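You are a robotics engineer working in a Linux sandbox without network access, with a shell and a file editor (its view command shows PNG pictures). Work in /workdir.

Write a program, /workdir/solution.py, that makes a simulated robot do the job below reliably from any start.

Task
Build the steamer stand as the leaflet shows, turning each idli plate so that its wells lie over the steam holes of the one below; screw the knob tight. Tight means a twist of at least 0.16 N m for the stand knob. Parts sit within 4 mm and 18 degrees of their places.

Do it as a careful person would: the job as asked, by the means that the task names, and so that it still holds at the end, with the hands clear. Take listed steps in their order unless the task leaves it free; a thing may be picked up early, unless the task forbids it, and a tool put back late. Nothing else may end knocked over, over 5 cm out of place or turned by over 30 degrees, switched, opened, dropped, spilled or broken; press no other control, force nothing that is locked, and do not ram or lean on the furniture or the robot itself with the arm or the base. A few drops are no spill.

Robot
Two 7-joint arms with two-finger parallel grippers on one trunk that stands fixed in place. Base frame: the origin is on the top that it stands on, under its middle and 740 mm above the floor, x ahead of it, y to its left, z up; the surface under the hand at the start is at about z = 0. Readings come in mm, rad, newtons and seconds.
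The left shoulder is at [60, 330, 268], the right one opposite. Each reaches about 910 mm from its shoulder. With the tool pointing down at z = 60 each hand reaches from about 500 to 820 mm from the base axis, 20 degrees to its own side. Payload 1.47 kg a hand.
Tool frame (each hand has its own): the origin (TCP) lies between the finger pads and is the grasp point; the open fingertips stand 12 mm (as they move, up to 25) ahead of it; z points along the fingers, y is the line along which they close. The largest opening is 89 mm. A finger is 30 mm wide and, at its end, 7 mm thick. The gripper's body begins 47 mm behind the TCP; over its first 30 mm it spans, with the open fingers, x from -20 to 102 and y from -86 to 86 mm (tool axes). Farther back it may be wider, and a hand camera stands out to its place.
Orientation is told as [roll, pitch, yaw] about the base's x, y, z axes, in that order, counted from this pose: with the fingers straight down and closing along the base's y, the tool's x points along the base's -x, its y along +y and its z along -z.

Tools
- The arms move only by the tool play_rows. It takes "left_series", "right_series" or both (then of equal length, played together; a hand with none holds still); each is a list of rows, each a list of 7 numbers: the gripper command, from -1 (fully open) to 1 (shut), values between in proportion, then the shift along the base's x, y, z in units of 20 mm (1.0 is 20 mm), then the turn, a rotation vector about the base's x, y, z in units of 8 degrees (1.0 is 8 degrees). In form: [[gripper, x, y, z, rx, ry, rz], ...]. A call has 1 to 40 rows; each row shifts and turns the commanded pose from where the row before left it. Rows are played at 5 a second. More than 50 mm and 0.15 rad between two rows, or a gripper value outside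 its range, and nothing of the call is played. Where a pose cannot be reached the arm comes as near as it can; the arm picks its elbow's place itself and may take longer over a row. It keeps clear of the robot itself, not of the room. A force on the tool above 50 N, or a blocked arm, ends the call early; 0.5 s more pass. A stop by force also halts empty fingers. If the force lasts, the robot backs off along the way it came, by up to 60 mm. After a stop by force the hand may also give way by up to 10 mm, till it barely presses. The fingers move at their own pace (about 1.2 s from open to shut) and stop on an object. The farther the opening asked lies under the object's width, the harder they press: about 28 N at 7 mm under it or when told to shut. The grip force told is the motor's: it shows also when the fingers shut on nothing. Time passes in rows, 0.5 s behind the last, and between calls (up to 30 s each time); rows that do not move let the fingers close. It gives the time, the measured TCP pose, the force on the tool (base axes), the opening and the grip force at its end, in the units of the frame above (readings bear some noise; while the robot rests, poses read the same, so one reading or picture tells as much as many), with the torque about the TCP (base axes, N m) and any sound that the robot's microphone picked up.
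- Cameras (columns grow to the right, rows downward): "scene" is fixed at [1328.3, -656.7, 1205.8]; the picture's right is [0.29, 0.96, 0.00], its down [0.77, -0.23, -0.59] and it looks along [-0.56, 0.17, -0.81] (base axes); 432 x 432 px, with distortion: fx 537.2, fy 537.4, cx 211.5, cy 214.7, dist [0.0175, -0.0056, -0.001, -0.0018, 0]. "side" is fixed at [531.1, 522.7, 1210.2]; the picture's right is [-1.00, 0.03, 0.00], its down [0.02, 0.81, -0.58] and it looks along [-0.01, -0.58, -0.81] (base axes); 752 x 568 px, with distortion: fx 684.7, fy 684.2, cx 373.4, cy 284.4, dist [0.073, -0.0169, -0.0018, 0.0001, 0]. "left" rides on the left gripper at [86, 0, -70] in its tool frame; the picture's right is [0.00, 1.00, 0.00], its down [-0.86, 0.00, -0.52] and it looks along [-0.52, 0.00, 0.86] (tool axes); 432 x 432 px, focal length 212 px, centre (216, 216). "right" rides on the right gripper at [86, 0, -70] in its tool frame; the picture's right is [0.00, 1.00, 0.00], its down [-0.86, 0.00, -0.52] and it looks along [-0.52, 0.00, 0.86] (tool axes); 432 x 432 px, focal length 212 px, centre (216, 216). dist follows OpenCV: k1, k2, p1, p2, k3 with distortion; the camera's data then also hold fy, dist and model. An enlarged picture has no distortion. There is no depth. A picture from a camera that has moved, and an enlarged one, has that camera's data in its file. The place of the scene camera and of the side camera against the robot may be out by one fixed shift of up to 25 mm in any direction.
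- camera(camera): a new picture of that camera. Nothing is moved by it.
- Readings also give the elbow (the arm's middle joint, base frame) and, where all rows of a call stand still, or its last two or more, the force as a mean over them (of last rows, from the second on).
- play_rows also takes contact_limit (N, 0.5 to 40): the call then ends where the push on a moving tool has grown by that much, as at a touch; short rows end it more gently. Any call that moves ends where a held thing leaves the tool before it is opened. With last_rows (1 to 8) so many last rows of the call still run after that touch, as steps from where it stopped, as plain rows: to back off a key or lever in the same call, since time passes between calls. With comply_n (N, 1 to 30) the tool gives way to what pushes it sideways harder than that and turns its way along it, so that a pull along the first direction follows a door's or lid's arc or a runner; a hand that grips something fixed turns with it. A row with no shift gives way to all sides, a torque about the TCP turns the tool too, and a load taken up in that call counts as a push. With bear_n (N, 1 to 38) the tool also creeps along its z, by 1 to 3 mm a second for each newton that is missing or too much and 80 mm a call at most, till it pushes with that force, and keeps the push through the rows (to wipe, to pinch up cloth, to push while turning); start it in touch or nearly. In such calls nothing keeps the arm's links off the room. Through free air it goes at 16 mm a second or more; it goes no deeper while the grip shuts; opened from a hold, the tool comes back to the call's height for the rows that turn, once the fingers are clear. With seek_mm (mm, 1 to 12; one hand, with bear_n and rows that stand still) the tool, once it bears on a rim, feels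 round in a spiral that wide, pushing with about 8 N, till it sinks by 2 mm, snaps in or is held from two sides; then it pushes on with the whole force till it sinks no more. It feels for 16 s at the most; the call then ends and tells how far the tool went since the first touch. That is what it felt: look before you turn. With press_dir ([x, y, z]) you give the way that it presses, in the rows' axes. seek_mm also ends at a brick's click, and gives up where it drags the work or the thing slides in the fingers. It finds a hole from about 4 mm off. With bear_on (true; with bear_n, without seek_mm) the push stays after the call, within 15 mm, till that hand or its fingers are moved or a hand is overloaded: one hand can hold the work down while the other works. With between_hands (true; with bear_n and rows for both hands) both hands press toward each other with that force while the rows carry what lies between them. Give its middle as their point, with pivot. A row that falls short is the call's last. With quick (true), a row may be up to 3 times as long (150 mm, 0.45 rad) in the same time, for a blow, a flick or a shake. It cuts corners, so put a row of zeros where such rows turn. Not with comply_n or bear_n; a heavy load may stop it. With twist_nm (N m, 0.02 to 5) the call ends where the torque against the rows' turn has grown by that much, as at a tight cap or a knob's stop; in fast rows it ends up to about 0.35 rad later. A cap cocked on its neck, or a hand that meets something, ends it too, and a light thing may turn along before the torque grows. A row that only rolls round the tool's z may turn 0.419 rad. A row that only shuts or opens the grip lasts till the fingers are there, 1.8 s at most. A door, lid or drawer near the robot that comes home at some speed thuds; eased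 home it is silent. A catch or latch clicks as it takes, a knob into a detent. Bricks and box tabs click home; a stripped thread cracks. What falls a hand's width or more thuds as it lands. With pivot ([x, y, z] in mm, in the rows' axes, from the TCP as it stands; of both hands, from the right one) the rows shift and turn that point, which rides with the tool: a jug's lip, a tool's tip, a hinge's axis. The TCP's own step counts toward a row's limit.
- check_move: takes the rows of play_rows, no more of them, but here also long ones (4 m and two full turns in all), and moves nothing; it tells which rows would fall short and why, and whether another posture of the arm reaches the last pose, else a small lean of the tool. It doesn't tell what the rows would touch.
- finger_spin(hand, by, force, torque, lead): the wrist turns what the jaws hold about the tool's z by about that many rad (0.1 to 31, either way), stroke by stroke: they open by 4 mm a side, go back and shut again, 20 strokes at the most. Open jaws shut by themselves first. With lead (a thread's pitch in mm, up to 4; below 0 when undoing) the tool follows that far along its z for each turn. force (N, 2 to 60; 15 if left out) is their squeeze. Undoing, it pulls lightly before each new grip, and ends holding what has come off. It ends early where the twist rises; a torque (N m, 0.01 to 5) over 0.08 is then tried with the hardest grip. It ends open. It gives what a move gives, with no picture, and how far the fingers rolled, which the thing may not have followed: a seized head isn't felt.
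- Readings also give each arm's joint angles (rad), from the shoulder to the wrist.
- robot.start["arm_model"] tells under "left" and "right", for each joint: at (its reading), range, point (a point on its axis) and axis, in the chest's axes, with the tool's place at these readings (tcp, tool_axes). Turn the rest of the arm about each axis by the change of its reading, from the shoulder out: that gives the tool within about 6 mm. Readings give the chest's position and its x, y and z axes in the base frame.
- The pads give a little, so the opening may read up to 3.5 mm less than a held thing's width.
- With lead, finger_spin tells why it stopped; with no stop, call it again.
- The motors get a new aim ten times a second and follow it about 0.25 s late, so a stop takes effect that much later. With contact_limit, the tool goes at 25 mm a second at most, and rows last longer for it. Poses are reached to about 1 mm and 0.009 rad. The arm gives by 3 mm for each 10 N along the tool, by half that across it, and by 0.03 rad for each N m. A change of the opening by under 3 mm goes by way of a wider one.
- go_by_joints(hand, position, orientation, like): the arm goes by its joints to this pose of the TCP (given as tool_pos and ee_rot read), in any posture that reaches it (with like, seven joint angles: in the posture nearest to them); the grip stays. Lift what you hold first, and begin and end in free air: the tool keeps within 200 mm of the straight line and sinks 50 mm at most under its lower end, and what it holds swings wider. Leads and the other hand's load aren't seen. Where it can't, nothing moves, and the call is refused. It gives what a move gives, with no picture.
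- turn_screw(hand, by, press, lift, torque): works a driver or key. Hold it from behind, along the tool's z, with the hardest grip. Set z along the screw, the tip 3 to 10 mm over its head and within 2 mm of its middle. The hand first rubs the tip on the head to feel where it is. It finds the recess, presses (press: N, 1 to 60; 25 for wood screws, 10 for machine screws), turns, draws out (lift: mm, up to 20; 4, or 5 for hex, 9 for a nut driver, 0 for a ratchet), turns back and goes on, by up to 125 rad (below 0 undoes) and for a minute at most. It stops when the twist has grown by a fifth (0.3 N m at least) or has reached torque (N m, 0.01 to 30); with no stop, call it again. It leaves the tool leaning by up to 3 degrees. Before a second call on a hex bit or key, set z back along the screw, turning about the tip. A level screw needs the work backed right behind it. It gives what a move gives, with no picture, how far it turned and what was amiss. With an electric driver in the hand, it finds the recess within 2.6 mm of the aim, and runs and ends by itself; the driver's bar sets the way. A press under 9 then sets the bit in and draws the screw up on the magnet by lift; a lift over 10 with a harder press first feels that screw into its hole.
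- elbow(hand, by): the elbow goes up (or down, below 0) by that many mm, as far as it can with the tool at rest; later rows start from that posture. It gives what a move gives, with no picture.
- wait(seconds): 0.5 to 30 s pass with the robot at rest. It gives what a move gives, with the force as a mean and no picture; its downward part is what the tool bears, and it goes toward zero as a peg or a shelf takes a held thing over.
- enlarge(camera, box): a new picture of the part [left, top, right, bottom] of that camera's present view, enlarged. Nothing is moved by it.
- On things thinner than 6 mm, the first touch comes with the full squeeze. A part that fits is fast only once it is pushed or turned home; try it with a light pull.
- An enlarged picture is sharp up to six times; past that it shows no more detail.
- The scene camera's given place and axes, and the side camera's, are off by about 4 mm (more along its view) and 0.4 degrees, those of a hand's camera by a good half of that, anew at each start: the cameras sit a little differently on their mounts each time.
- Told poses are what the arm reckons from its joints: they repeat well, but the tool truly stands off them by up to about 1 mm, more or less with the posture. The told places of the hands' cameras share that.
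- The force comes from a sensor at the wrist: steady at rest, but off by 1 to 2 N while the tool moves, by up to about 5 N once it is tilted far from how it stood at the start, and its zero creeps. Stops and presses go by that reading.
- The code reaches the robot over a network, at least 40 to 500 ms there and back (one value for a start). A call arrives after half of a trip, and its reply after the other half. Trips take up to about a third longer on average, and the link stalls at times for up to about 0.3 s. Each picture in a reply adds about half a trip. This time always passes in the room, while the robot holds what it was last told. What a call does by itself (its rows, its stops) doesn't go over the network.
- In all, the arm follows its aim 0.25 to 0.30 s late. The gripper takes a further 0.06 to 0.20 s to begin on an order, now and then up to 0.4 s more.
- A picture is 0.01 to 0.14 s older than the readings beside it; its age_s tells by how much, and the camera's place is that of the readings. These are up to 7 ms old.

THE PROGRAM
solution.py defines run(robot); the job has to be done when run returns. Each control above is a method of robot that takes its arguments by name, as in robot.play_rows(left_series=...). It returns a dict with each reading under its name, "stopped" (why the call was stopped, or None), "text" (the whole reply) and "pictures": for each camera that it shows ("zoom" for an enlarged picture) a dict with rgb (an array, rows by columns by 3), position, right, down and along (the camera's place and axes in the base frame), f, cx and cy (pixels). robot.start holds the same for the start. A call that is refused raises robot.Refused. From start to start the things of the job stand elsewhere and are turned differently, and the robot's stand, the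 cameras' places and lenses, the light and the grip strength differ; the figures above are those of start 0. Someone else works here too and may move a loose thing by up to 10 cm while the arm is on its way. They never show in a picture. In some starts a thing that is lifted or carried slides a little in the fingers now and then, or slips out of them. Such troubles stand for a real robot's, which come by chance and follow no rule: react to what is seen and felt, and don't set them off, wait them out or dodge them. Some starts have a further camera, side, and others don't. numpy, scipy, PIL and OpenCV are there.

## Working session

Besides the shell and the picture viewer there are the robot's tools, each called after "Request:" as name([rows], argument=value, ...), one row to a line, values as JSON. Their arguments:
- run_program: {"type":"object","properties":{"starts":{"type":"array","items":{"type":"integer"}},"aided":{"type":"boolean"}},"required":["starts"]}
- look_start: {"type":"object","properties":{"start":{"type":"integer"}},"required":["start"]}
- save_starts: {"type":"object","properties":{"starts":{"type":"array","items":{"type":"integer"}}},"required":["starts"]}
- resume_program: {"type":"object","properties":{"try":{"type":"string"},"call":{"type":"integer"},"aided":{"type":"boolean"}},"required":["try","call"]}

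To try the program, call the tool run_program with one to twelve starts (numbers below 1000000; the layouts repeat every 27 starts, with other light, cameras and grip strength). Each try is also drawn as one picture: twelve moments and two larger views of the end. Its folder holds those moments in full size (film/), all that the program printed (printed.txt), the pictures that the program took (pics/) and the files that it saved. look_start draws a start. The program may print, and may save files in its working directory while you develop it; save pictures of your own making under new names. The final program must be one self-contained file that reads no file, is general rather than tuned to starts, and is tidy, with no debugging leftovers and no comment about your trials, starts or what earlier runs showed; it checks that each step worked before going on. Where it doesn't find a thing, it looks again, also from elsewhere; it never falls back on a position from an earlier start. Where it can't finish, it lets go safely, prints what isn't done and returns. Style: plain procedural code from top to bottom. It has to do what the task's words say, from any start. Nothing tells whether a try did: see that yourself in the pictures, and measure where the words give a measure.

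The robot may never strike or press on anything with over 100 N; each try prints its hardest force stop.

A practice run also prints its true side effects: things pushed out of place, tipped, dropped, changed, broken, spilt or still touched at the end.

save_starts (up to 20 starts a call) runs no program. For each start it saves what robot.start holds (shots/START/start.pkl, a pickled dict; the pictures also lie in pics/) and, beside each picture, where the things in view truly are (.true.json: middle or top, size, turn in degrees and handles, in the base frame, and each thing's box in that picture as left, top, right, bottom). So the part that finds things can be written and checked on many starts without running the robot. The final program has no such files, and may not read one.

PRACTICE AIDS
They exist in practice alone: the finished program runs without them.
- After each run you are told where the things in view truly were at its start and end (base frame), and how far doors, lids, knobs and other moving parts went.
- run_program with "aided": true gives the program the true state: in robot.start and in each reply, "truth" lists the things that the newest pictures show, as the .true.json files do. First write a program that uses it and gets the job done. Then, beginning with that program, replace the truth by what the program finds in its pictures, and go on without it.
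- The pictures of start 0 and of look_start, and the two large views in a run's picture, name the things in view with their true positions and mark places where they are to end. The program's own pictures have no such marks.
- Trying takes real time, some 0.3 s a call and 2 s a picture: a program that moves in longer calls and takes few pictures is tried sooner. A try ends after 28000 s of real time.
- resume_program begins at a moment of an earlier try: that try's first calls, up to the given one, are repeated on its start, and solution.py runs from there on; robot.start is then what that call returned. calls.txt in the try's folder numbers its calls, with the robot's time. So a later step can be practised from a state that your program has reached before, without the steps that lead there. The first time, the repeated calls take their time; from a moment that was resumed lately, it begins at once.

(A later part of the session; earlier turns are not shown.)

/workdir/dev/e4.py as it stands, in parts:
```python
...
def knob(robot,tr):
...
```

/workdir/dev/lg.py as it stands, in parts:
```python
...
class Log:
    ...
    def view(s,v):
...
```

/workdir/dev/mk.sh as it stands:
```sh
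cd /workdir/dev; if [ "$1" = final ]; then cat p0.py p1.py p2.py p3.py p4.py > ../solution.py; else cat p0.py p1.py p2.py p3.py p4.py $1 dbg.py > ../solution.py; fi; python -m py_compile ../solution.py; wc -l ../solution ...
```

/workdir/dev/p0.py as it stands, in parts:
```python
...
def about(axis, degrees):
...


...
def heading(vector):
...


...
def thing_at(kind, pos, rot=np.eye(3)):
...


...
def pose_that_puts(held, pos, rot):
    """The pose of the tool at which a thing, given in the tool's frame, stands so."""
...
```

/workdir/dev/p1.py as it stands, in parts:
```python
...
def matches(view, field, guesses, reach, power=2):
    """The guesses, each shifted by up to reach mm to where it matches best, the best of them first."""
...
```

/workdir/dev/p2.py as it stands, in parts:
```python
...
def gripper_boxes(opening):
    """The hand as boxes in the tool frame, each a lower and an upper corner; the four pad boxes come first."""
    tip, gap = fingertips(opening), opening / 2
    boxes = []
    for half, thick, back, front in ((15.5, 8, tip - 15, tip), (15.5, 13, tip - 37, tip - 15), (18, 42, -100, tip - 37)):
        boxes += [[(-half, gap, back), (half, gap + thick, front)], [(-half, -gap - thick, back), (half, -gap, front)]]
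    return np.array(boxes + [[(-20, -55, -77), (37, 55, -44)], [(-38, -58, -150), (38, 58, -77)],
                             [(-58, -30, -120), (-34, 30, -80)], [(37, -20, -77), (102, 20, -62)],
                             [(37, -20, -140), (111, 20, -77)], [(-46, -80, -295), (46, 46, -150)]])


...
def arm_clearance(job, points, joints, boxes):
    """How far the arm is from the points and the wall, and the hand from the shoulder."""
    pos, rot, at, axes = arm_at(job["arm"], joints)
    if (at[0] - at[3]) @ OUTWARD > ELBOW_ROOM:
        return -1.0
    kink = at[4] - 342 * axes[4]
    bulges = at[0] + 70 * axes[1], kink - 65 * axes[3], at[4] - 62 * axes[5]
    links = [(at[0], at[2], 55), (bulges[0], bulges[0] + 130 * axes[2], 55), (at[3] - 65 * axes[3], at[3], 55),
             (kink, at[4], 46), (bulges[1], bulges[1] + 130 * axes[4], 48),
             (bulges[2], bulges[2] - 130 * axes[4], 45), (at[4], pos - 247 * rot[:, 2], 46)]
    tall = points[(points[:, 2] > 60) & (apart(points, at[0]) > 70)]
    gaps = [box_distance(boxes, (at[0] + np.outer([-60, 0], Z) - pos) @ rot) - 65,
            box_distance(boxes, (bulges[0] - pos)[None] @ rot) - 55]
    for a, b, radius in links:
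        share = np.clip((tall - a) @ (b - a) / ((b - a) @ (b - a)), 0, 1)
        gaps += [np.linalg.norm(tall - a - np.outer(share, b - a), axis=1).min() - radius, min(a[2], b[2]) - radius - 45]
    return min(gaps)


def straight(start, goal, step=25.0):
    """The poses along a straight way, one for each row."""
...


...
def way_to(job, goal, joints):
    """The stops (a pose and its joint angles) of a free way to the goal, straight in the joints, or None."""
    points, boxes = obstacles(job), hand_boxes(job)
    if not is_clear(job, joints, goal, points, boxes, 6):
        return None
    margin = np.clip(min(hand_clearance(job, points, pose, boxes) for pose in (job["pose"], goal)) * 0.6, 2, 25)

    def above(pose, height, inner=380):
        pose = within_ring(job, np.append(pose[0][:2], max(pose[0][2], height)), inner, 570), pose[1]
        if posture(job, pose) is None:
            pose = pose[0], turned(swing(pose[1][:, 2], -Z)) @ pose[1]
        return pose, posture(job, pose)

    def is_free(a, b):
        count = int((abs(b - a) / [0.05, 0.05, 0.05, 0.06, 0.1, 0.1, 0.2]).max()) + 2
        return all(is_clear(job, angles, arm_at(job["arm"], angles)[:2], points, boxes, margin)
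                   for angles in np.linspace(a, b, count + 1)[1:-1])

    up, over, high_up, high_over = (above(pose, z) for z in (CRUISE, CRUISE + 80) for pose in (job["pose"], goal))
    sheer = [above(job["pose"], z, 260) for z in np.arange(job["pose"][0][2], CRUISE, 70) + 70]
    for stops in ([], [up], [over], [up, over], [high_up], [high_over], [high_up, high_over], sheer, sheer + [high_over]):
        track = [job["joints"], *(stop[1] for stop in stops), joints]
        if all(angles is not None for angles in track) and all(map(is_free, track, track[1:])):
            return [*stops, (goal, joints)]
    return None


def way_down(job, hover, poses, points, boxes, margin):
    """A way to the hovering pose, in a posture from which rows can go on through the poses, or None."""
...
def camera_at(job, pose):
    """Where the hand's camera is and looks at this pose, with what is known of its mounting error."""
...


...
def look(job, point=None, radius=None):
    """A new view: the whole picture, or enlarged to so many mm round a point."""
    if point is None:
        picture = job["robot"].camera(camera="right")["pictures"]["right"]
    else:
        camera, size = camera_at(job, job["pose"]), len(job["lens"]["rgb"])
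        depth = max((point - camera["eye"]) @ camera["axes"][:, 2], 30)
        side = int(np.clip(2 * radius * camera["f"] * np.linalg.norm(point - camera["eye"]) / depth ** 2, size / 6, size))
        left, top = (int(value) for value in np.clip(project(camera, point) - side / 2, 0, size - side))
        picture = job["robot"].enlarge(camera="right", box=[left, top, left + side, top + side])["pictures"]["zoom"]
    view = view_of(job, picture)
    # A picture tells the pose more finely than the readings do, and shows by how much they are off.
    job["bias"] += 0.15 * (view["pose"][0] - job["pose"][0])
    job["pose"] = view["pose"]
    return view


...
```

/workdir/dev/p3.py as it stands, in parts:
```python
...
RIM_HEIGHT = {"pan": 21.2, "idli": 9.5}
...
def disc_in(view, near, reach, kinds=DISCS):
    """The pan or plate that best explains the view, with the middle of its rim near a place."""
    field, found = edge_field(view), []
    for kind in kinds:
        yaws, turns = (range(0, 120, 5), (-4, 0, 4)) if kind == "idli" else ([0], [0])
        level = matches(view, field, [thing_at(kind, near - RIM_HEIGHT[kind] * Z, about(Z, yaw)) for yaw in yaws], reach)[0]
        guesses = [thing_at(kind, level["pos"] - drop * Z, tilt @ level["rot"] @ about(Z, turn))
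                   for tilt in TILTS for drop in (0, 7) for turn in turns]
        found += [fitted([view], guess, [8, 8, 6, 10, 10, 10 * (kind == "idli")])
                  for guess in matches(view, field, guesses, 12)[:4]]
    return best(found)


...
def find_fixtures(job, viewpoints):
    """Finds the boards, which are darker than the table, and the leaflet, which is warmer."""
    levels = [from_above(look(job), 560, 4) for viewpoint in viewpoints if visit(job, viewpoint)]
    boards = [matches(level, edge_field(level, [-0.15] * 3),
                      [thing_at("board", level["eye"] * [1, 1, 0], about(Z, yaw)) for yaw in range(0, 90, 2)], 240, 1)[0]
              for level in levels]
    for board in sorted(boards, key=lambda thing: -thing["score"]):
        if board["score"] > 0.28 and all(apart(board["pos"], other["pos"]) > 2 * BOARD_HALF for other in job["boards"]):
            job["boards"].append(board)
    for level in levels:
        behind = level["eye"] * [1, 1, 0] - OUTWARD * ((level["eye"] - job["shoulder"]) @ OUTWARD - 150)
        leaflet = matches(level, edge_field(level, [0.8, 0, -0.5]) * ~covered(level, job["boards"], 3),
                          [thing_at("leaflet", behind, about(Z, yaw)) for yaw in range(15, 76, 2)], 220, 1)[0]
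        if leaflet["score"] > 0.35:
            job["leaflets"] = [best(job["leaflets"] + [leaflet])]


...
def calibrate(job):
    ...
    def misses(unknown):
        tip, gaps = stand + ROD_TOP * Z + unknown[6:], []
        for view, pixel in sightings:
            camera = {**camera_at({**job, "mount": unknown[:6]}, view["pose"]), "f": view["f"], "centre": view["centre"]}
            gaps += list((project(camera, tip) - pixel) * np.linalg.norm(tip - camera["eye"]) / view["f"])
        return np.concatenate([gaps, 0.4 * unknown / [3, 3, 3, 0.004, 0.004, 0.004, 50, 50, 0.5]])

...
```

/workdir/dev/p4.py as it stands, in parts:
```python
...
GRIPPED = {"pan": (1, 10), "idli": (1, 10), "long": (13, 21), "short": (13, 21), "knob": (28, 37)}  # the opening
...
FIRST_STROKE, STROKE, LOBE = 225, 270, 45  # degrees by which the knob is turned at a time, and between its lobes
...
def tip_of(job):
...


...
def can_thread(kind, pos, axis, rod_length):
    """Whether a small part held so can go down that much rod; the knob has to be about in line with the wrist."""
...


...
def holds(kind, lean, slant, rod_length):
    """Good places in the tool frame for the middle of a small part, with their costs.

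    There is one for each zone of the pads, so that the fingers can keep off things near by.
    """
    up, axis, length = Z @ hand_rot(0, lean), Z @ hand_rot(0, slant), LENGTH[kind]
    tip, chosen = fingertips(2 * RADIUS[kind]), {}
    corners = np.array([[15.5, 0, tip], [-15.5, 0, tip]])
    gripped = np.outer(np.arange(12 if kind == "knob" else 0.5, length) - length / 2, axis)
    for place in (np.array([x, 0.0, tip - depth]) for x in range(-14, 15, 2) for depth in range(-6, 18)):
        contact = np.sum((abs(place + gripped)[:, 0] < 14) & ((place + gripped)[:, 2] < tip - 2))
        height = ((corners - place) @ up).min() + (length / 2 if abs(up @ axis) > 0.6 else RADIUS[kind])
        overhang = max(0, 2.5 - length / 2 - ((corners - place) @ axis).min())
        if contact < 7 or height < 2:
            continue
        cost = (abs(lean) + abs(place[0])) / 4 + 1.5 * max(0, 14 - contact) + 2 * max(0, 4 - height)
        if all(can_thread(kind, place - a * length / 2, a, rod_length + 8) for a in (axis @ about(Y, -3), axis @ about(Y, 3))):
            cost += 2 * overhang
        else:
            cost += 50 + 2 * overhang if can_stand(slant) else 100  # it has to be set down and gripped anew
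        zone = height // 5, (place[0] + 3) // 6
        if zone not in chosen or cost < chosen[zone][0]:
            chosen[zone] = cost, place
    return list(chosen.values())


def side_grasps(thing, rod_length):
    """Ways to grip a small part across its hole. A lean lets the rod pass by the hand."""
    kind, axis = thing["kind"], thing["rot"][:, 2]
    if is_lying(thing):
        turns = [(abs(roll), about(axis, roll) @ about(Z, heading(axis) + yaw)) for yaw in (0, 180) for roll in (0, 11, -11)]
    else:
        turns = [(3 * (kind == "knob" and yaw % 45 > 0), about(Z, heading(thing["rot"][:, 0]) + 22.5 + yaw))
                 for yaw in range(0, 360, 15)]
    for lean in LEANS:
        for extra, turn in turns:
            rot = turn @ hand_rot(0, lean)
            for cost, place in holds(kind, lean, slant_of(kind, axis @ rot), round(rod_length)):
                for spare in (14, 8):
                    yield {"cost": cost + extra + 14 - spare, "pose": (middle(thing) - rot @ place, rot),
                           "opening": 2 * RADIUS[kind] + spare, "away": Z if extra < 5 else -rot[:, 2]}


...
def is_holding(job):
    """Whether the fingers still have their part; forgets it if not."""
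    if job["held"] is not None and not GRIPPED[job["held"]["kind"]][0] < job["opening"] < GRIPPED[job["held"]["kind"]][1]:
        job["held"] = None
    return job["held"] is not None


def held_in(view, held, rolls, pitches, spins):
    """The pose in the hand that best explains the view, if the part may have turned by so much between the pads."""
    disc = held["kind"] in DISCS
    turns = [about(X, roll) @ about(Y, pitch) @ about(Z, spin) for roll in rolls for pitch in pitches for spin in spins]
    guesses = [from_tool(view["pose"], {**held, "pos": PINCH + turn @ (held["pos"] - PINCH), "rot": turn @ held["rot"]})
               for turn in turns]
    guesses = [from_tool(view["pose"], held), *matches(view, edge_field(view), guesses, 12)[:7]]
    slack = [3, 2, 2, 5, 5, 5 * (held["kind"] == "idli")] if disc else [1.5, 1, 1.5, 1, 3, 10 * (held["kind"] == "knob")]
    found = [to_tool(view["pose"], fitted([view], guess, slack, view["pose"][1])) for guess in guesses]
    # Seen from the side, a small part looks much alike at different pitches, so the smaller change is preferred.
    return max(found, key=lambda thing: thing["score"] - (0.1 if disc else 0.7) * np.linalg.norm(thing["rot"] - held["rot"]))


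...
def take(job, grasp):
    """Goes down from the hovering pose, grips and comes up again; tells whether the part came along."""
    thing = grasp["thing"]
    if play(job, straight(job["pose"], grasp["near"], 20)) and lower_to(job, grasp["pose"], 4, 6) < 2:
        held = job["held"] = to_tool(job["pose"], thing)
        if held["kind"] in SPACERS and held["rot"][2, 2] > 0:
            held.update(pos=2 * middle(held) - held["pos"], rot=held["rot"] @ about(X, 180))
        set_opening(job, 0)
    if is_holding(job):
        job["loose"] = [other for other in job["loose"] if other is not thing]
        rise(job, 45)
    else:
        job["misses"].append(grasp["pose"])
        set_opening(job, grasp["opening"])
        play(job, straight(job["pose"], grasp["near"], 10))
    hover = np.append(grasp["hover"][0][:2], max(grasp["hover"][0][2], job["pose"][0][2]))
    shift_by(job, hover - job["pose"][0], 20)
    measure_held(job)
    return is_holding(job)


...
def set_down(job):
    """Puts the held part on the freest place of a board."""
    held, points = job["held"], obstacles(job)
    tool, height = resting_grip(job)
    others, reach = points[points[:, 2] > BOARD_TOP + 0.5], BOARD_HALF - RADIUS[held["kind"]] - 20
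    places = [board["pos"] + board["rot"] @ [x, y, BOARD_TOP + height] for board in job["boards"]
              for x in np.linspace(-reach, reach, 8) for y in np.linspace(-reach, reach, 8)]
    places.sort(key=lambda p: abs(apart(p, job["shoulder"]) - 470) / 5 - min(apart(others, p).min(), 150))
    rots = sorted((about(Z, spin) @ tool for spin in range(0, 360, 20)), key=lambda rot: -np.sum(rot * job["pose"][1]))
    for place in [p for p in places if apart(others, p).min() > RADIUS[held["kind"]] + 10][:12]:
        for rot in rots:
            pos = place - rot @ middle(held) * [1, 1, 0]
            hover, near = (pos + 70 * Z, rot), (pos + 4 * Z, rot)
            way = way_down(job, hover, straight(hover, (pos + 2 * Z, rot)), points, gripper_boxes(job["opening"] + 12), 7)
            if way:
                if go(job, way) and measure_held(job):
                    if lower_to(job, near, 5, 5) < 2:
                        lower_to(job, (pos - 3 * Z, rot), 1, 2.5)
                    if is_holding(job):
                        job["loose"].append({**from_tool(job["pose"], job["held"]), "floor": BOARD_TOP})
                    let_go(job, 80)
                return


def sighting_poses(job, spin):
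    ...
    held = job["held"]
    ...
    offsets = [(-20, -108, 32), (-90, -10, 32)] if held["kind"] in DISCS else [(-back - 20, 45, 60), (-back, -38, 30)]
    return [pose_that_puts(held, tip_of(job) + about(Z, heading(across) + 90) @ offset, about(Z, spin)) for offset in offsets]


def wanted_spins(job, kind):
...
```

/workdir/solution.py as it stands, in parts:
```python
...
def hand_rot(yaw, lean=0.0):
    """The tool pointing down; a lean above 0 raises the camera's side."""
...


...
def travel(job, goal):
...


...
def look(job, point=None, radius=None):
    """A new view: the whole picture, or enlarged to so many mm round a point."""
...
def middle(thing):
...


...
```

```bash
cd /workdir && cat -n dev/p4.py | sed -n '291,$p'; cat dev/dbg.py
```

```text
   291	    while lift < 20 and hand_clearance(job, points, (pos + lift * Z, rot), boxes[4:]) < 4:
   292	        lift += 2
   293	    return pos + lift * Z, rot
   294	
   295	
   296	def plan_threading(job):
   297	    """The turn about the rod at which the held part goes on, and a way to above the rod, or None."""
   298	    held, seat, points = job["held"], seat_of(job), obstacles(job)
   299	    if held["kind"] not in DISCS and not can_thread(held["kind"], held["pos"], held["rot"][:, 2], 0):
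   300	        return None
   301	
   302	    def cost(spin):
   303	        yaw = heading((about(Z, spin) @ held["rot"].T)[:, 0])
   304	        return (abs(wrapped(yaw - heading(job["pose"][1][:, 0]))) +
   305	                3 * max(0, abs(wrapped(yaw - heading(seat - job["shoulder"]))) - 130))
   306	
   307	    for spin in sorted(wanted_spins(job, held["kind"]), key=cost):
   308	        first, second = sighting_poses(job, spin)
   309	        entry = pose_that_puts(held, tip_of(job) + 20 * Z, about(Z, spin))
   310	        poses = straight(first, second) + straight(second, entry)
   311	        if held["kind"] == "knob":
   312	            poses += [pose_that_puts(held, tip_of(job), about(Z, spin - turn)) for turn in range(0, FIRST_STROKE + 20, 15)]
   313	        else:
   314	            poses += straight(entry, release_pose(job, spin))
   315	        way = way_down(job, first, poses, points, gripper_boxes(job["opening"] + 12), 0.9)
   316	        if way:
   317	            return spin, way
   318	    return None
   319	
   320	
   321	def sight_rod(job, spin):
   322	    """Measures the rod's tip from both sighting poses, and tells whether it was about where expected."""
   323	    views, tips = [], []
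   324	    for pose in sighting_poses(job, spin):
   325	        if views and not play(job, straight(job["pose"], pose)):
   326	            return False
   327	        views.append(look(job, tip_of(job), 26))
   328	        rod = rod_in(views[-1], job["stack"][0]["pos"], 12)
   329	        if rod["score"] < 0.45:
   330	            return False
   331	        tips.append(rod["pos"] + ROD_TOP * Z)
   332	    tip = crossing(views, tips)
   333	    if abs(tip[2] - tip_of(job)[2]) > 4:
   334	        return False
   335	    put_stack(job, tip)
   336	    return True
   337	
   338	
   339	def held_height(job):
   340	    return from_tool(job["pose"], job["held"])["pos"][2]
   341	
   342	
   343	def thread(job, spin, offset):
   344	    """Feels the held part onto the rod's tip; backs off and tells so if it did not go on."""
   345	    depth = 3.5 if job["held"]["kind"] == "knob" else 7
   346	    pos, rot = pose_that_puts(job["held"], tip_of(job) + offset, about(Z, spin))
   347	    if play(job, straight(job["pose"], (pos + 18 * Z, rot))) and lower_to(job, (pos + 3 * Z, rot), 4, 4) < 2:
   348	        lower_to(job, (pos - depth * Z, rot), 1.2, 6)
   349	        if measure_held(job) and held_height(job) < tip_of(job)[2] - 0.6 * depth:
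   350	            return True
   351	    rise(job, 15)
   352	    return False
   353	
   354	
   355	def slide_down(job, spin):
   356	    """Takes the threaded part down the rod and lets it go on its seat; lifts it off again if it sticks."""
   357	    pos, rot = job["pose"]
   358	    end = pos + Z * (from_tool(release_pose(job, spin), job["held"])["pos"][2] - held_height(job))
   359	    if lower_to(job, (end + 6 * Z, rot), 5, 8) < 3:
   360	        for limit in (2.5, 4):
   361	            if is_holding(job) and job["pose"][0][2] > end[2] + 2:
   362	                lower_to(job, (end - 3 * Z, rot), 1, limit)
   363	    seated = job["pose"][0][2] < end[2] + 3.5 or (measure_held(job) and held_height(job) < seat_of(job)[2] + 5)
   364	    if seated or not is_holding(job):
   365	        let_go(job, pos[2] + 35 - job["pose"][0][2])
   366	    else:
   367	        rise(job)
   368	
   369	
   370	def wind(job, degrees, step, **options):
   371	    """Turns the hand clockwise, seen from above, and gives the reply."""
   372	    count = int(abs(degrees) / step) + 1
   373	    rows = [row(job["grip"], turn=-Z * np.radians(degrees / count))] * count
   374	    return note(job, job["robot"].play_rows(right_series=rows, **options))
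   375	
   376	
   377	def start_knob(job):
   378	    """Turns the knob far enough for its thread to take, and lets it go."""
   379	    wind(job, FIRST_STROKE, 8.3, bear_n=5, twist_nm=0.12, pivot=(tip_of(job) - job["pose"][0]).tolist())
   380	    let_go(job, 50)
   381	
   382	
   383	def place(job):
   384	    """Tries to get the held part onto the rod and home, aiming a little aside once it has missed twice."""
   385	    for offset in [np.zeros(3), np.zeros(3), *circle(1.8, 0, 4)]:
   386	        plan = plan_threading(job) if is_holding(job) else None
   387	        if plan is None:
   388	            return
   389	        spin, way = plan
   390	        if not (go(job, way) and is_holding(job)):
   391	            rise(job)
   392	        elif sight_rod(job, spin):
   393	            if measure_held(job) and thread(job, spin, offset):
   394	                return start_knob(job) if job["held"]["kind"] == "knob" else slide_down(job, spin)
   395	        elif is_holding(job):
   396	            find_stand(job)
   397	
   398	
   399	def knob_in(view, pos):
   400	    """The upright knob that best explains the view near a place."""
   401	    guesses = [thing_at("knob", pos, about(Z, yaw)) for yaw in range(0, LOBE, 5)]
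   402	    return best(fitted([view], guess, [3, 3, 5, 0, 0, 5]) for guess in matches(view, edge_field(view), guesses, 14)[:3])
   403	
   404	
   405	def part_on_seat(job, kind):
   406	    """The part of this kind that a new view shows on top of the stack, or None."""
   407	    if kind == "knob":
   408	        knob = knob_in(look(job, tip_of(job) + 7 * Z, 45), tip_of(job) - 6 * Z)
   409	        return knob if knob["score"] > 0.42 and apart(knob["pos"], seat_of(job)) < 10 else None
   410	    rod = rod_in(look(job, tip_of(job), 26), job["stack"][0]["pos"], 12)
   411	    if rod["score"] > 0.5:
   412	        put_stack(job, rod["pos"])
   413	    seat = seat_of(job)
   414	    if kind in DISCS:
   415	        rim = seat + RIM_HEIGHT[kind] * Z
   416	        part = disc_in(look(job, rim, 85), rim, 8, [kind])
   417	    else:
   418	        view = look(job, seat + LENGTH[kind] / 2 * Z, 40)
   419	        part = best(fitted([view], thing_at(kind, seat + z * Z), [1, 1, 1, 0, 0, 0]) for z in (0, -1.5, 1.5))
   420	    return part if part["score"] > 0.5 and np.linalg.norm(part["pos"] - seat) < 4.5 else None
   421	
   422	
   423	def inspect(job, kind):
   424	    """Looks from up to three sides whether the part now sits on the stand, and counts it if it sits right."""
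   425	    bearing = heading(seat_of(job) - job["shoulder"])
   426	    yaws = sorted(bearing + np.array([90, 180, 270]), key=lambda yaw: -hand_rot(yaw)[:, 1] @ job["pose"][1][:, 1])
   427	    for yaw in yaws:
   428	        eye = seat_of(job) + about(Z, yaw) @ [-130, 0, max(335 - seat_of(job)[2], 170)]
   429	        part = part_on_seat(job, kind) if travel(job, pose_for_eye(eye, hand_rot(yaw, -18))) else None
   430	        if part:
   431	            turned_right = abs(wrapped(wanted_spins(job, kind) - heading(part["rot"][:, 0]))).min() < 9
   432	            job["stack" if turned_right else "loose"].append(part)
   433	            return
   434	
   435	
   436	# ---------------------------------------------------------------- screwing the knob tight
   437	
   438	def sight_knob(job, yaw):
   439	    """Measures the knob on the rod from two opposite sides, and tells whether it was seen from both."""
   440	    knob = job["stack"][-1]
   441	    views = [look(job, middle(knob), 45) for turn in (180, 0) if travel(job, (knob["pos"] + 80 * Z, hand_rot(yaw - turn)))]
   442	    found = [knob_in(view, knob["pos"]) for view in views]
   443	    if sum(thing["score"] > 0.4 for thing in found) < 2:
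   444	        return False
   445	    pos = crossing(views, [thing["pos"] + 20 * Z for thing in found]) - 20 * Z
   446	    put_stack(job, pos)
   447	    knob.update(pos=pos, rot=found[1]["rot"])
   448	    return True
   449	
   450	
   451	def knob_gap(job):
   452	    """How far the knob is above the spacer under it."""
   453	    return job["stack"][-1]["pos"][2] + LENGTH["knob"] - seat_of(job)[2]
   454	
   455	
   456	def grip_knob(job):
   457	    set_opening(job, 0)
   458	    return GRIPPED["knob"][0] < job["opening"] < GRIPPED["knob"][1]
   459	
   460	
   461	def stroke(job):
   462	    """Grips the knob, turns it, lets go and winds back; tells whether it ran freely all the way."""
   463	    knob, before = job["stack"][-1], job["joints"][6]
   464	    # The push keeps the stand from turning along.
   465	    free = grip_knob(job) and not wind(job, STROKE, 8.3, bear_n=6, twist_nm=0.09)["stopped"]
   466	    done = np.degrees(job["joints"][6] - before)
   467	    knob["pos"] = knob["pos"] - PITCH * done / 360 * Z
   468	    set_opening(job, KNOB_OPENING)
   469	    wind(job, -LOBE * round(done / LOBE), 23)
   470	    shift_by(job, knob["pos"] + KNOB_GRIP - job["pose"][0])
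   471	    return free
   472	
   473	
   474	def twist_home(job):
   475	    """Turns the knob on in small steps and gives the twist that it then bears."""
   476	    idle, height, twist = job["robot"].wait(seconds=0.5)["right_ft_torque"][2], job["pose"][0][2], 0.0
   477	    if grip_knob(job):
   478	        for _ in range(25):
   479	            twist = wind(job, 4, 1.5, bear_n=8)["right_ft_torque"][2] - idle
   480	            # Fingers that slide down the knob must stop short of the top plate.
   481	            if twist > 1.45 * TIGHT or job["pose"][0][2] < height - 8:
   482	                break
   483	    return twist
   484	
   485	
   486	def tighten(job):
   487	    """Screws the knob down and tight, and tells whether it measures so."""
   488	    knob = job["stack"][-1]
   489	    yaw = heading(knob["pos"] - job["shoulder"]) + STROKE / 2 - 180
   490	    set_opening(job, KNOB_OPENING)
   491	    for aside in (0, -25, -50, 0):
   492	        if not sight_knob(job, yaw + aside):
   493	            continue
   494	        pos, rot = knob["pos"] + KNOB_GRIP, hand_rot(yaw + wrapped(heading(knob["rot"][:, 0]) + LOBE / 2 - yaw, LOBE))
   495	        twist = 0.0
   496	        if play(job, straight(job["pose"], (pos + 25 * Z, rot))) and lower_to(job, (pos, rot), 4, 5) < 2:
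   497	            for _ in range(10):
   498	                if not stroke(job):
   499	                    break
   500	            if knob_gap(job) < 4:
   501	                twist = twist_home(job)
   502	        set_opening(job, KNOB_OPENING)
   503	        rise(job, 60)
   504	        if twist > 1.2 * TIGHT and sight_knob(job, yaw + aside) and knob_gap(job) < 4:
   505	            print(f"The knob is tight, at {twist:.2f} N m.")
   506	            return True
   507	    return False
   508	
   509	
   510	# ---------------------------------------------------------------- the job
   511	
   512	def look_round(job):
   513	    """Finds the stand and the loose parts anew, with an empty hand."""
   514	    rise(job)
   515	    set_opening(job, 89)
   516	    find_stand(job)
   517	    survey(job)
   518	
   519	
   520	def hemmed_in(job):
   521	    """The small parts that could no longer be gripped once the next disc is on the stand."""
   522	    seat, things = seat_of(job), []
   523	    for thing in job["loose"]:
   524	        if thing["kind"] not in DISCS and apart(thing["pos"], seat) < 180:
   525	            leeway = 6 * unit((thing["pos"] - seat) * [1, 1, 0])
   526	            stack = job["stack"] + [thing_at("pan", seat + leeway + z * Z) for z in (-8, 4)]
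   527	            if plan_grasp({**job, "stack": stack}, [thing], 0) is None:
   528	                things.append(thing)
   529	    return things
   530	
   531	
   532	def make_room(job):
   533	    """Moves away the small parts that the next disc would hem in."""
   534	    for _ in range(4):
   535	        things = hemmed_in(job)
   536	        if not things or is_holding(job):
   537	            return
   538	        if fetch(job, things, 0):
   539	            set_down(job)
   540	        else:
   541	            look_round(job)
   542	
   543	
   544	def add_part(job, kind):
   545	    """Gets a part of this kind onto the stand, and tells whether it did."""
   546	    count = len(job["stack"])
   547	    for _ in range(8):
   548	        rod_length = tip_of(job)[2] - seat_of(job)[2]
   549	        rise(job)
   550	        fetched = not is_holding(job) and fetch(job, [t for t in job["loose"] if t["kind"] == kind], rod_length)
   551	        ready = fetched and plan_threading(job) is not None
   552	        if ready:
   553	            place(job)
   554	        if is_holding(job):
   555	            set_down(job)
   556	        if is_holding(job):
   557	            return False
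   558	        if ready:
   559	            inspect(job, kind)
   560	        if len(job["stack"]) > count:
   561	            return True
   562	        if missing_kinds(job) or not fetched:
   563	            look_round(job)
   564	    return False
   565	
   566	
   567	def build(job):
   568	    """Does the job and gives the steps that are left undone."""
   569	    for viewpoints in (VIEWPOINTS[::-1], OTHER_VIEWPOINTS):
   570	        if len(job["boards"]) < 2 or not job["leaflets"]:
   571	            find_fixtures(job, viewpoints)
   572	    if not any(find_stand(job) and calibrate(job) for _ in range(3)):
   573	        return ["finding the stand, and all that follows"]
   574	    survey(job)
   575	    for kind in ORDER[1:]:
   576	        if kind in DISCS:
   577	            make_room(job)
   578	        if not add_part(job, kind):
   579	            return [f"putting on the {NAMES[kind]}" for kind in ORDER[len(job["stack"]):]]
   580	    return [] if tighten(job) else ["screwing the knob tight"]
   581	
   582	
   583	def withdraw(job):
   584	    """Puts down what the hand still holds, and takes the hand clear."""
   585	    rise(job)
   586	    if is_holding(job) and visit(job, VIEWPOINTS[1]):
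   587	        set_down(job)
   588	    if is_holding(job):
   589	        lower_to(job, (job["pose"][0] * [1, 1, 0], job["pose"][1]), 5, 3)
   590	        let_go(job, 80)
   591	    visit(job, VIEWPOINTS[0])
   592	
   593	
   594	def begin(robot):
   595	    """Raises both hands, parks the left one and returns the state of the job."""
   596	    job = {"robot": robot, "arm": arm_of(robot.start), "lens": robot.start["pictures"]["right"],
   597	           "mount": np.zeros(6), "bias": np.zeros(3), "grip": -1.0, "held": None,
   598	           "boards": [], "leaflets": [], "loose": [], "stack": [], "misses": []}
   599	    job["shoulder"] = job["arm"]["points"][0]
   600	    left, right = np.array(robot.start["left_tool_pos"]), np.array(robot.start["right_tool_pos"])
   601	    note(job, robot.play_rows(
   602	        left_series=[row(-1, Z * (340 - left[2]) / 4)] * 4 + [row(-1, (380 - left) * [1, 1, 0] / 12, 0.05 * Z)] * 12,
   603	        right_series=[row(-1, Z * (350 - right[2]) / 4)] * 4 + [row(-1)] * 12))
   604	    return job
   605	
   606	
   607	def run(robot):
   608	    job = begin(robot)
   609	    try:
   610	        undone = build(job)
   611	    except robot.Refused as refusal:
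   612	        undone = [f"all after part {len(job['stack'])} of {len(ORDER)}, since the robot refused a call ({refusal})"]
   613	    withdraw(job)
   614	    print("Not done: " + "; ".join(undone) + "." if undone else "The steamer stand is built.")

# ======== development wrapper (not part of the final program)
import pickle as _pk, time as _tm, traceback as _tb
_LOG=[]; _ST={'clock':0,'truth':None,'n':0,'pic':0}
def _slim(x,d=0):
    if isinstance(x,dict):
        if 'robot' in x: return 'job'
        return {k:_slim(v,d+1) for k,v in x.items() if k not in('rgb','clear','pictures','arm_model')}
    if isinstance(x,(list,tuple)): return [_slim(v,d+1) for v in x]
    return x
def _state(job): return _slim({k:v for k,v in job.items() if k not in('robot','arm','lens')})
class _Robot:
    def __init__(s,r): s.r=r; s.start=r.start; s.Refused=r.Refused
    def __getattr__(s,name):
        def call(**kw):
            _ST['n']+=1
            try: o=getattr(s.r,name)(**kw)
            except s.Refused as x: print(_ST['n'],'refused',name,str(x)[:150]); _LOG.append(dict(t='call',n=_ST['n'],clock=_ST['clock'],name=name,kw=kw,out={})); raise
            if 'clock' in o: _ST['clock']=o['clock']
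            e=dict(t='call',n=_ST['n'],clock=_ST['clock'],name=name,kw=kw,out=_slim(o))
            for p in o.get('pictures',{}).values():
                p['id']=_ST['n']; e['pic']={**_slim(p),'png':cv2.imencode('.png',p['rgb'],[cv2.IMWRITE_PNG_COMPRESSION,1])[1]}
            _LOG.append(e); return o
        return call
def _wrap(name):
    f=globals()[name]
    def g(*a,**k):
        t=_tm.process_time(); e=dict(t='fn',name=name,n=_ST['n'],clock=_ST['clock'],args=_slim(a),kw=_slim(k))
        if a and isinstance(a[0],dict) and 'robot' in a[0]: e['job']=_state(a[0]); _ST['job']=a[0]
        _LOG.append(e); o=f(*a,**k); e.update(out=_slim(o),cpu=_tm.process_time()-t,end=_ST['n']); return o
    globals()[name]=g
_vo=view_of
def view_of(job,p): return {**_vo(job,p),'id':p.get('id'),'opening':job['opening']}
for _n in 'disc_in small_part_in rod_in fitted travel find_stand calibrate survey find_parts find_fixtures fetch plan_grasp look_again take measure_held thread slide_down place plan_threading sight_rod set_down screw_knob inspect part_on_seat add_part make_room rise let_go find_strays tighten stroke start_knob knob_in sight_knob twist_home look_round'.split():
    if _n in globals(): _wrap(_n)
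_run=run
def run(robot):
    try: _run(_Robot(robot))
    except BaseException: print(_tb.format_exc()[-900:])
    print(' '.join(f"{e['n']}{e['name'][:6]}" for e in _LOG if e['t']=='fn' and (e['name'] in('survey','set_down') or (e.get('out') is False and e['name'] not in('stroke','rise','travel')))))
    print('clock',_ST['clock'],'calls',_ST['n'],'cpu',round(_tm.process_time()))
    _pk.dump(dict(log=_LOG,start=robot.start,job=_state(_ST['job'])),open('log.pkl','wb'))
```

```bash
cd /workdir/dev && cat p0.py p1.py p2.py p3.py p4.py > before_tidy.py && python - <<'EOF'
def sub(fn, pairs):
    s = open(fn).read()
    for a, b in pairs:
        assert s.count(a) == 1, (fn, a, s.count(a))
        s = s.replace(a, b)
    open(fn, 'w').write(s)

sub('p2.py', [
("""    for half, thick, back, front in ((15.5, 8, tip - 15, tip), (15.5, 13, tip - 37, tip - 15), (18, 42, -100, tip - 37)):
""",
"""    for half, thick, back, front in ((15.5, 8, tip - 15, tip), (15.5, 13, tip - 37, tip - 15),
                                     (18, 42, -100, tip - 37)):
"""),
("""        gaps += [np.linalg.norm(tall - a - np.outer(share, b - a), axis=1).min() - radius, min(a[2], b[2]) - radius - 45]
""",
"""        gaps += [np.linalg.norm(tall - a - np.outer(share, b - a), axis=1).min() - radius,
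                 min(a[2], b[2]) - radius - 45]
"""),
("""    for stops in ([], [up], [over], [up, over], [high_up], [high_over], [high_up, high_over], sheer, sheer + [high_over]):
""",
"""    for stops in ([], [up], [over], [up, over], [high_up], [high_over], [high_up, high_over],
                  sheer, sheer + [high_over]):
"""),
("""        side = int(np.clip(2 * radius * camera["f"] * np.linalg.norm(point - camera["eye"]) / depth ** 2, size / 6, size))
""",
"""        side = int(np.clip(2 * radius * camera["f"] * np.linalg.norm(point - camera["eye"]) / depth ** 2,
                           size / 6, size))
"""),
])
sub('p3.py', [
("""        level = matches(view, field, [thing_at(kind, near - RIM_HEIGHT[kind] * Z, about(Z, yaw)) for yaw in yaws], reach)[0]
""",
"""        level = matches(view, field,
                        [thing_at(kind, near - RIM_HEIGHT[kind] * Z, about(Z, yaw)) for yaw in yaws], reach)[0]
"""),
("""                      [thing_at("board", level["eye"] * [1, 1, 0], about(Z, yaw)) for yaw in range(0, 90, 2)], 240, 1)[0]
              for level in levels]
""",
"""                      [thing_at("board", level["eye"] * [1, 1, 0], about(Z, yaw)) for yaw in range(0, 90, 2)],
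                      240, 1)[0] for level in levels]
"""),
("""            camera = {**camera_at({**job, "mount": unknown[:6]}, view["pose"]), "f": view["f"], "centre": view["centre"]}
""",
"""            camera = {**camera_at({**job, "mount": unknown[:6]}, view["pose"]),
                      "f": view["f"], "centre": view["centre"]}
"""),
])
sub('p4.py', [
("""        if all(can_thread(kind, place - a * length / 2, a, rod_length + 8) for a in (axis @ about(Y, -3), axis @ about(Y, 3))):
""",
"""        if all(can_thread(kind, place - a * length / 2, a, rod_length + 8)
               for a in (axis @ about(Y, -3), axis @ about(Y, 3))):
"""),
("""        turns = [(abs(roll), about(axis, roll) @ about(Z, heading(axis) + yaw)) for yaw in (0, 180) for roll in (0, 11, -11)]
""",
"""        turns = [(abs(roll), about(axis, roll) @ about(Z, heading(axis) + yaw))
                 for yaw in (0, 180) for roll in (0, 11, -11)]
"""),
("""    if job["held"] is not None and not GRIPPED[job["held"]["kind"]][0] < job["opening"] < GRIPPED[job["held"]["kind"]][1]:
""",
"""    held = job["held"]
    if held is not None and not GRIPPED[held["kind"]][0] < job["opening"] < GRIPPED[held["kind"]][1]:
"""),
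("""    slack = [3, 2, 2, 5, 5, 5 * (held["kind"] == "idli")] if disc else [1.5, 1, 1.5, 1, 3, 10 * (held["kind"] == "knob")]
""",
"""    slack = ([3, 2, 2, 5, 5, 5 * (held["kind"] == "idli")] if disc else
             [1.5, 1, 1.5, 1, 3, 10 * (held["kind"] == "knob")])
"""),
("""    return max(found, key=lambda thing: thing["score"] - (0.1 if disc else 0.7) * np.linalg.norm(thing["rot"] - held["rot"]))
""",
"""    return max(found, key=lambda t: t["score"] - (0.1 if disc else 0.7) * np.linalg.norm(t["rot"] - held["rot"]))
"""),
("""            way = way_down(job, hover, straight(hover, (pos + 2 * Z, rot)), points, gripper_boxes(job["opening"] + 12), 7)
""",
"""            way = way_down(job, hover, straight(hover, (pos + 2 * Z, rot)), points,
                           gripper_boxes(job["opening"] + 12), 7)
"""),
("""    return [pose_that_puts(held, tip_of(job) + about(Z, heading(across) + 90) @ offset, about(Z, spin)) for offset in offsets]
""",
"""    return [pose_that_puts(held, tip_of(job) + about(Z, heading(across) + 90) @ offset, about(Z, spin))
            for offset in offsets]
"""),
("""            poses += [pose_that_puts(held, tip_of(job), about(Z, spin - turn)) for turn in range(0, FIRST_STROKE + 20, 15)]
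""",
"""            poses += [pose_that_puts(held, tip_of(job), about(Z, spin - turn))
                      for turn in range(0, FIRST_STROKE + 20, 15)]
"""),
("def place(job):", "def put_on_rod(job):"),
("            place(job)\n", "            put_on_rod(job)\n"),
])
sub('dbg.py', [("slide_down place plan", "slide_down put_on_rod plan")])
EOF
cd /workdir && sh dev/mk.sh final && awk 'length>120{print FILENAME": "FNR}' solution.py; python - <<'EOF'
import ast, difflib
a=ast.unparse(ast.parse(open('/workdir/dev/before_tidy.py').read())).splitlines()
b=ast.unparse(ast.parse(open('/workdir/solution.py').read())).splitlines()
for l in difflib.unified_diff(a,b,n=0,lineterm=''): print(l[:170])
EOF
grep -n "open(\|pickle\|truth\|print(" solution.py; grep -n -B3 "^# -----" solution.py | grep -v "^--" | awk -F'[-:]' '{print}' | head -60
```

```text
1539 ../solution.py
solution.py: 1366
--- 
+++ 
@@ -851 +851,2 @@
-    if job['held'] is not None and (not GRIPPED[job['held']['kind']][0] < job['opening'] < GRIPPED[job['held']['kind']][1]):
+    held = job['held']
+    if held is not None and (not GRIPPED[held['kind']][0] < job['opening'] < GRIPPED[held['kind']][1]):
@@ -863 +864 @@
-    return max(found, key=lambda thing: thing['score'] - (0.1 if disc else 0.7) * np.linalg.norm(thing['rot'] - held['rot']))
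+    return max(found, key=lambda t: t['score'] - (0.1 if disc else 0.7) * np.linalg.norm(t['rot'] - held['rot']))
@@ -1062 +1063 @@
-def place(job):
+def put_on_rod(job):
@@ -1213 +1214 @@
-            place(job)
+            put_on_rod(job)
1430:            print(f"The knob is tight, at {twist:.2f} N m.")
1539:    print("Not done: " + "; ".join(undone) + "." if undone else "The steamer stand is built.")
15-X, Y, Z = np.eye(3)
16-
17-
18:# ---------------------------------------------------------------- geometry
82-    return pos - tool @ held["pos"], tool
83-
84-
85:# ---------------------------------------------------------------- what the things look like
155-    return np.vstack(points) @ thing["rot"].T + thing["pos"], np.vstack(tangents) @ thing["rot"].T
156-
157-
158:# ---------------------------------------------------------------- finding things in pictures
313-    return thing
314-
315-
316:# ---------------------------------------------------------------- the arm and the room it needs
559-    return None
560-
561-
562:# ---------------------------------------------------------------- moving and looking
686-    return eye - rot @ CAMERA_POS, rot
687-
688-
689:# ---------------------------------------------------------------- finding the things on the table
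917-    return True
918-
919-
920:# ---------------------------------------------------------------- picking a part up
1139-    return False
1140-
1141-
1142:# ---------------------------------------------------------------- putting a part down
1358-            return
1359-
1360-
1361:# ---------------------------------------------------------------- screwing the knob tight
1432-    return False
1433-
1434-
1435:# ---------------------------------------------------------------- the job
```

```bash
cd /workdir/dev && python - <<'EOF'
s=open('p4.py').read()
a="""    views = [look(job, middle(knob), 45) for turn in (180, 0) if travel(job, (knob["pos"] + 80 * Z, hand_rot(yaw - turn)))]
"""
b="""    views = [look(job, middle(knob), 45) for turn in (180, 0)
             if travel(job, (knob["pos"] + 80 * Z, hand_rot(yaw - turn)))]
"""
assert s.count(a)==1
open('p4.py','w').write(s.replace(a,b))
EOF
cd /workdir && sh dev/mk.sh final && awk 'length>120{print FILENAME": "FNR}' solution.py; python - <<'EOF'
import ast, difflib
a=ast.unparse(ast.parse(open('/workdir/dev/before_tidy.py').read())).splitlines()
b=ast.unparse(ast.parse(open('/workdir/solution.py').read())).splitlines()
print(sum(1 for l in difflib.unified_diff(a,b,n=0,lineterm='') if l.startswith('@@')))
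EOF
cp solution.py dev/final_a.py; md5sum solution.py
```

```text
1540 ../solution.py
4
2687403921ecba2b666bc20f928bc952  solution.py
```

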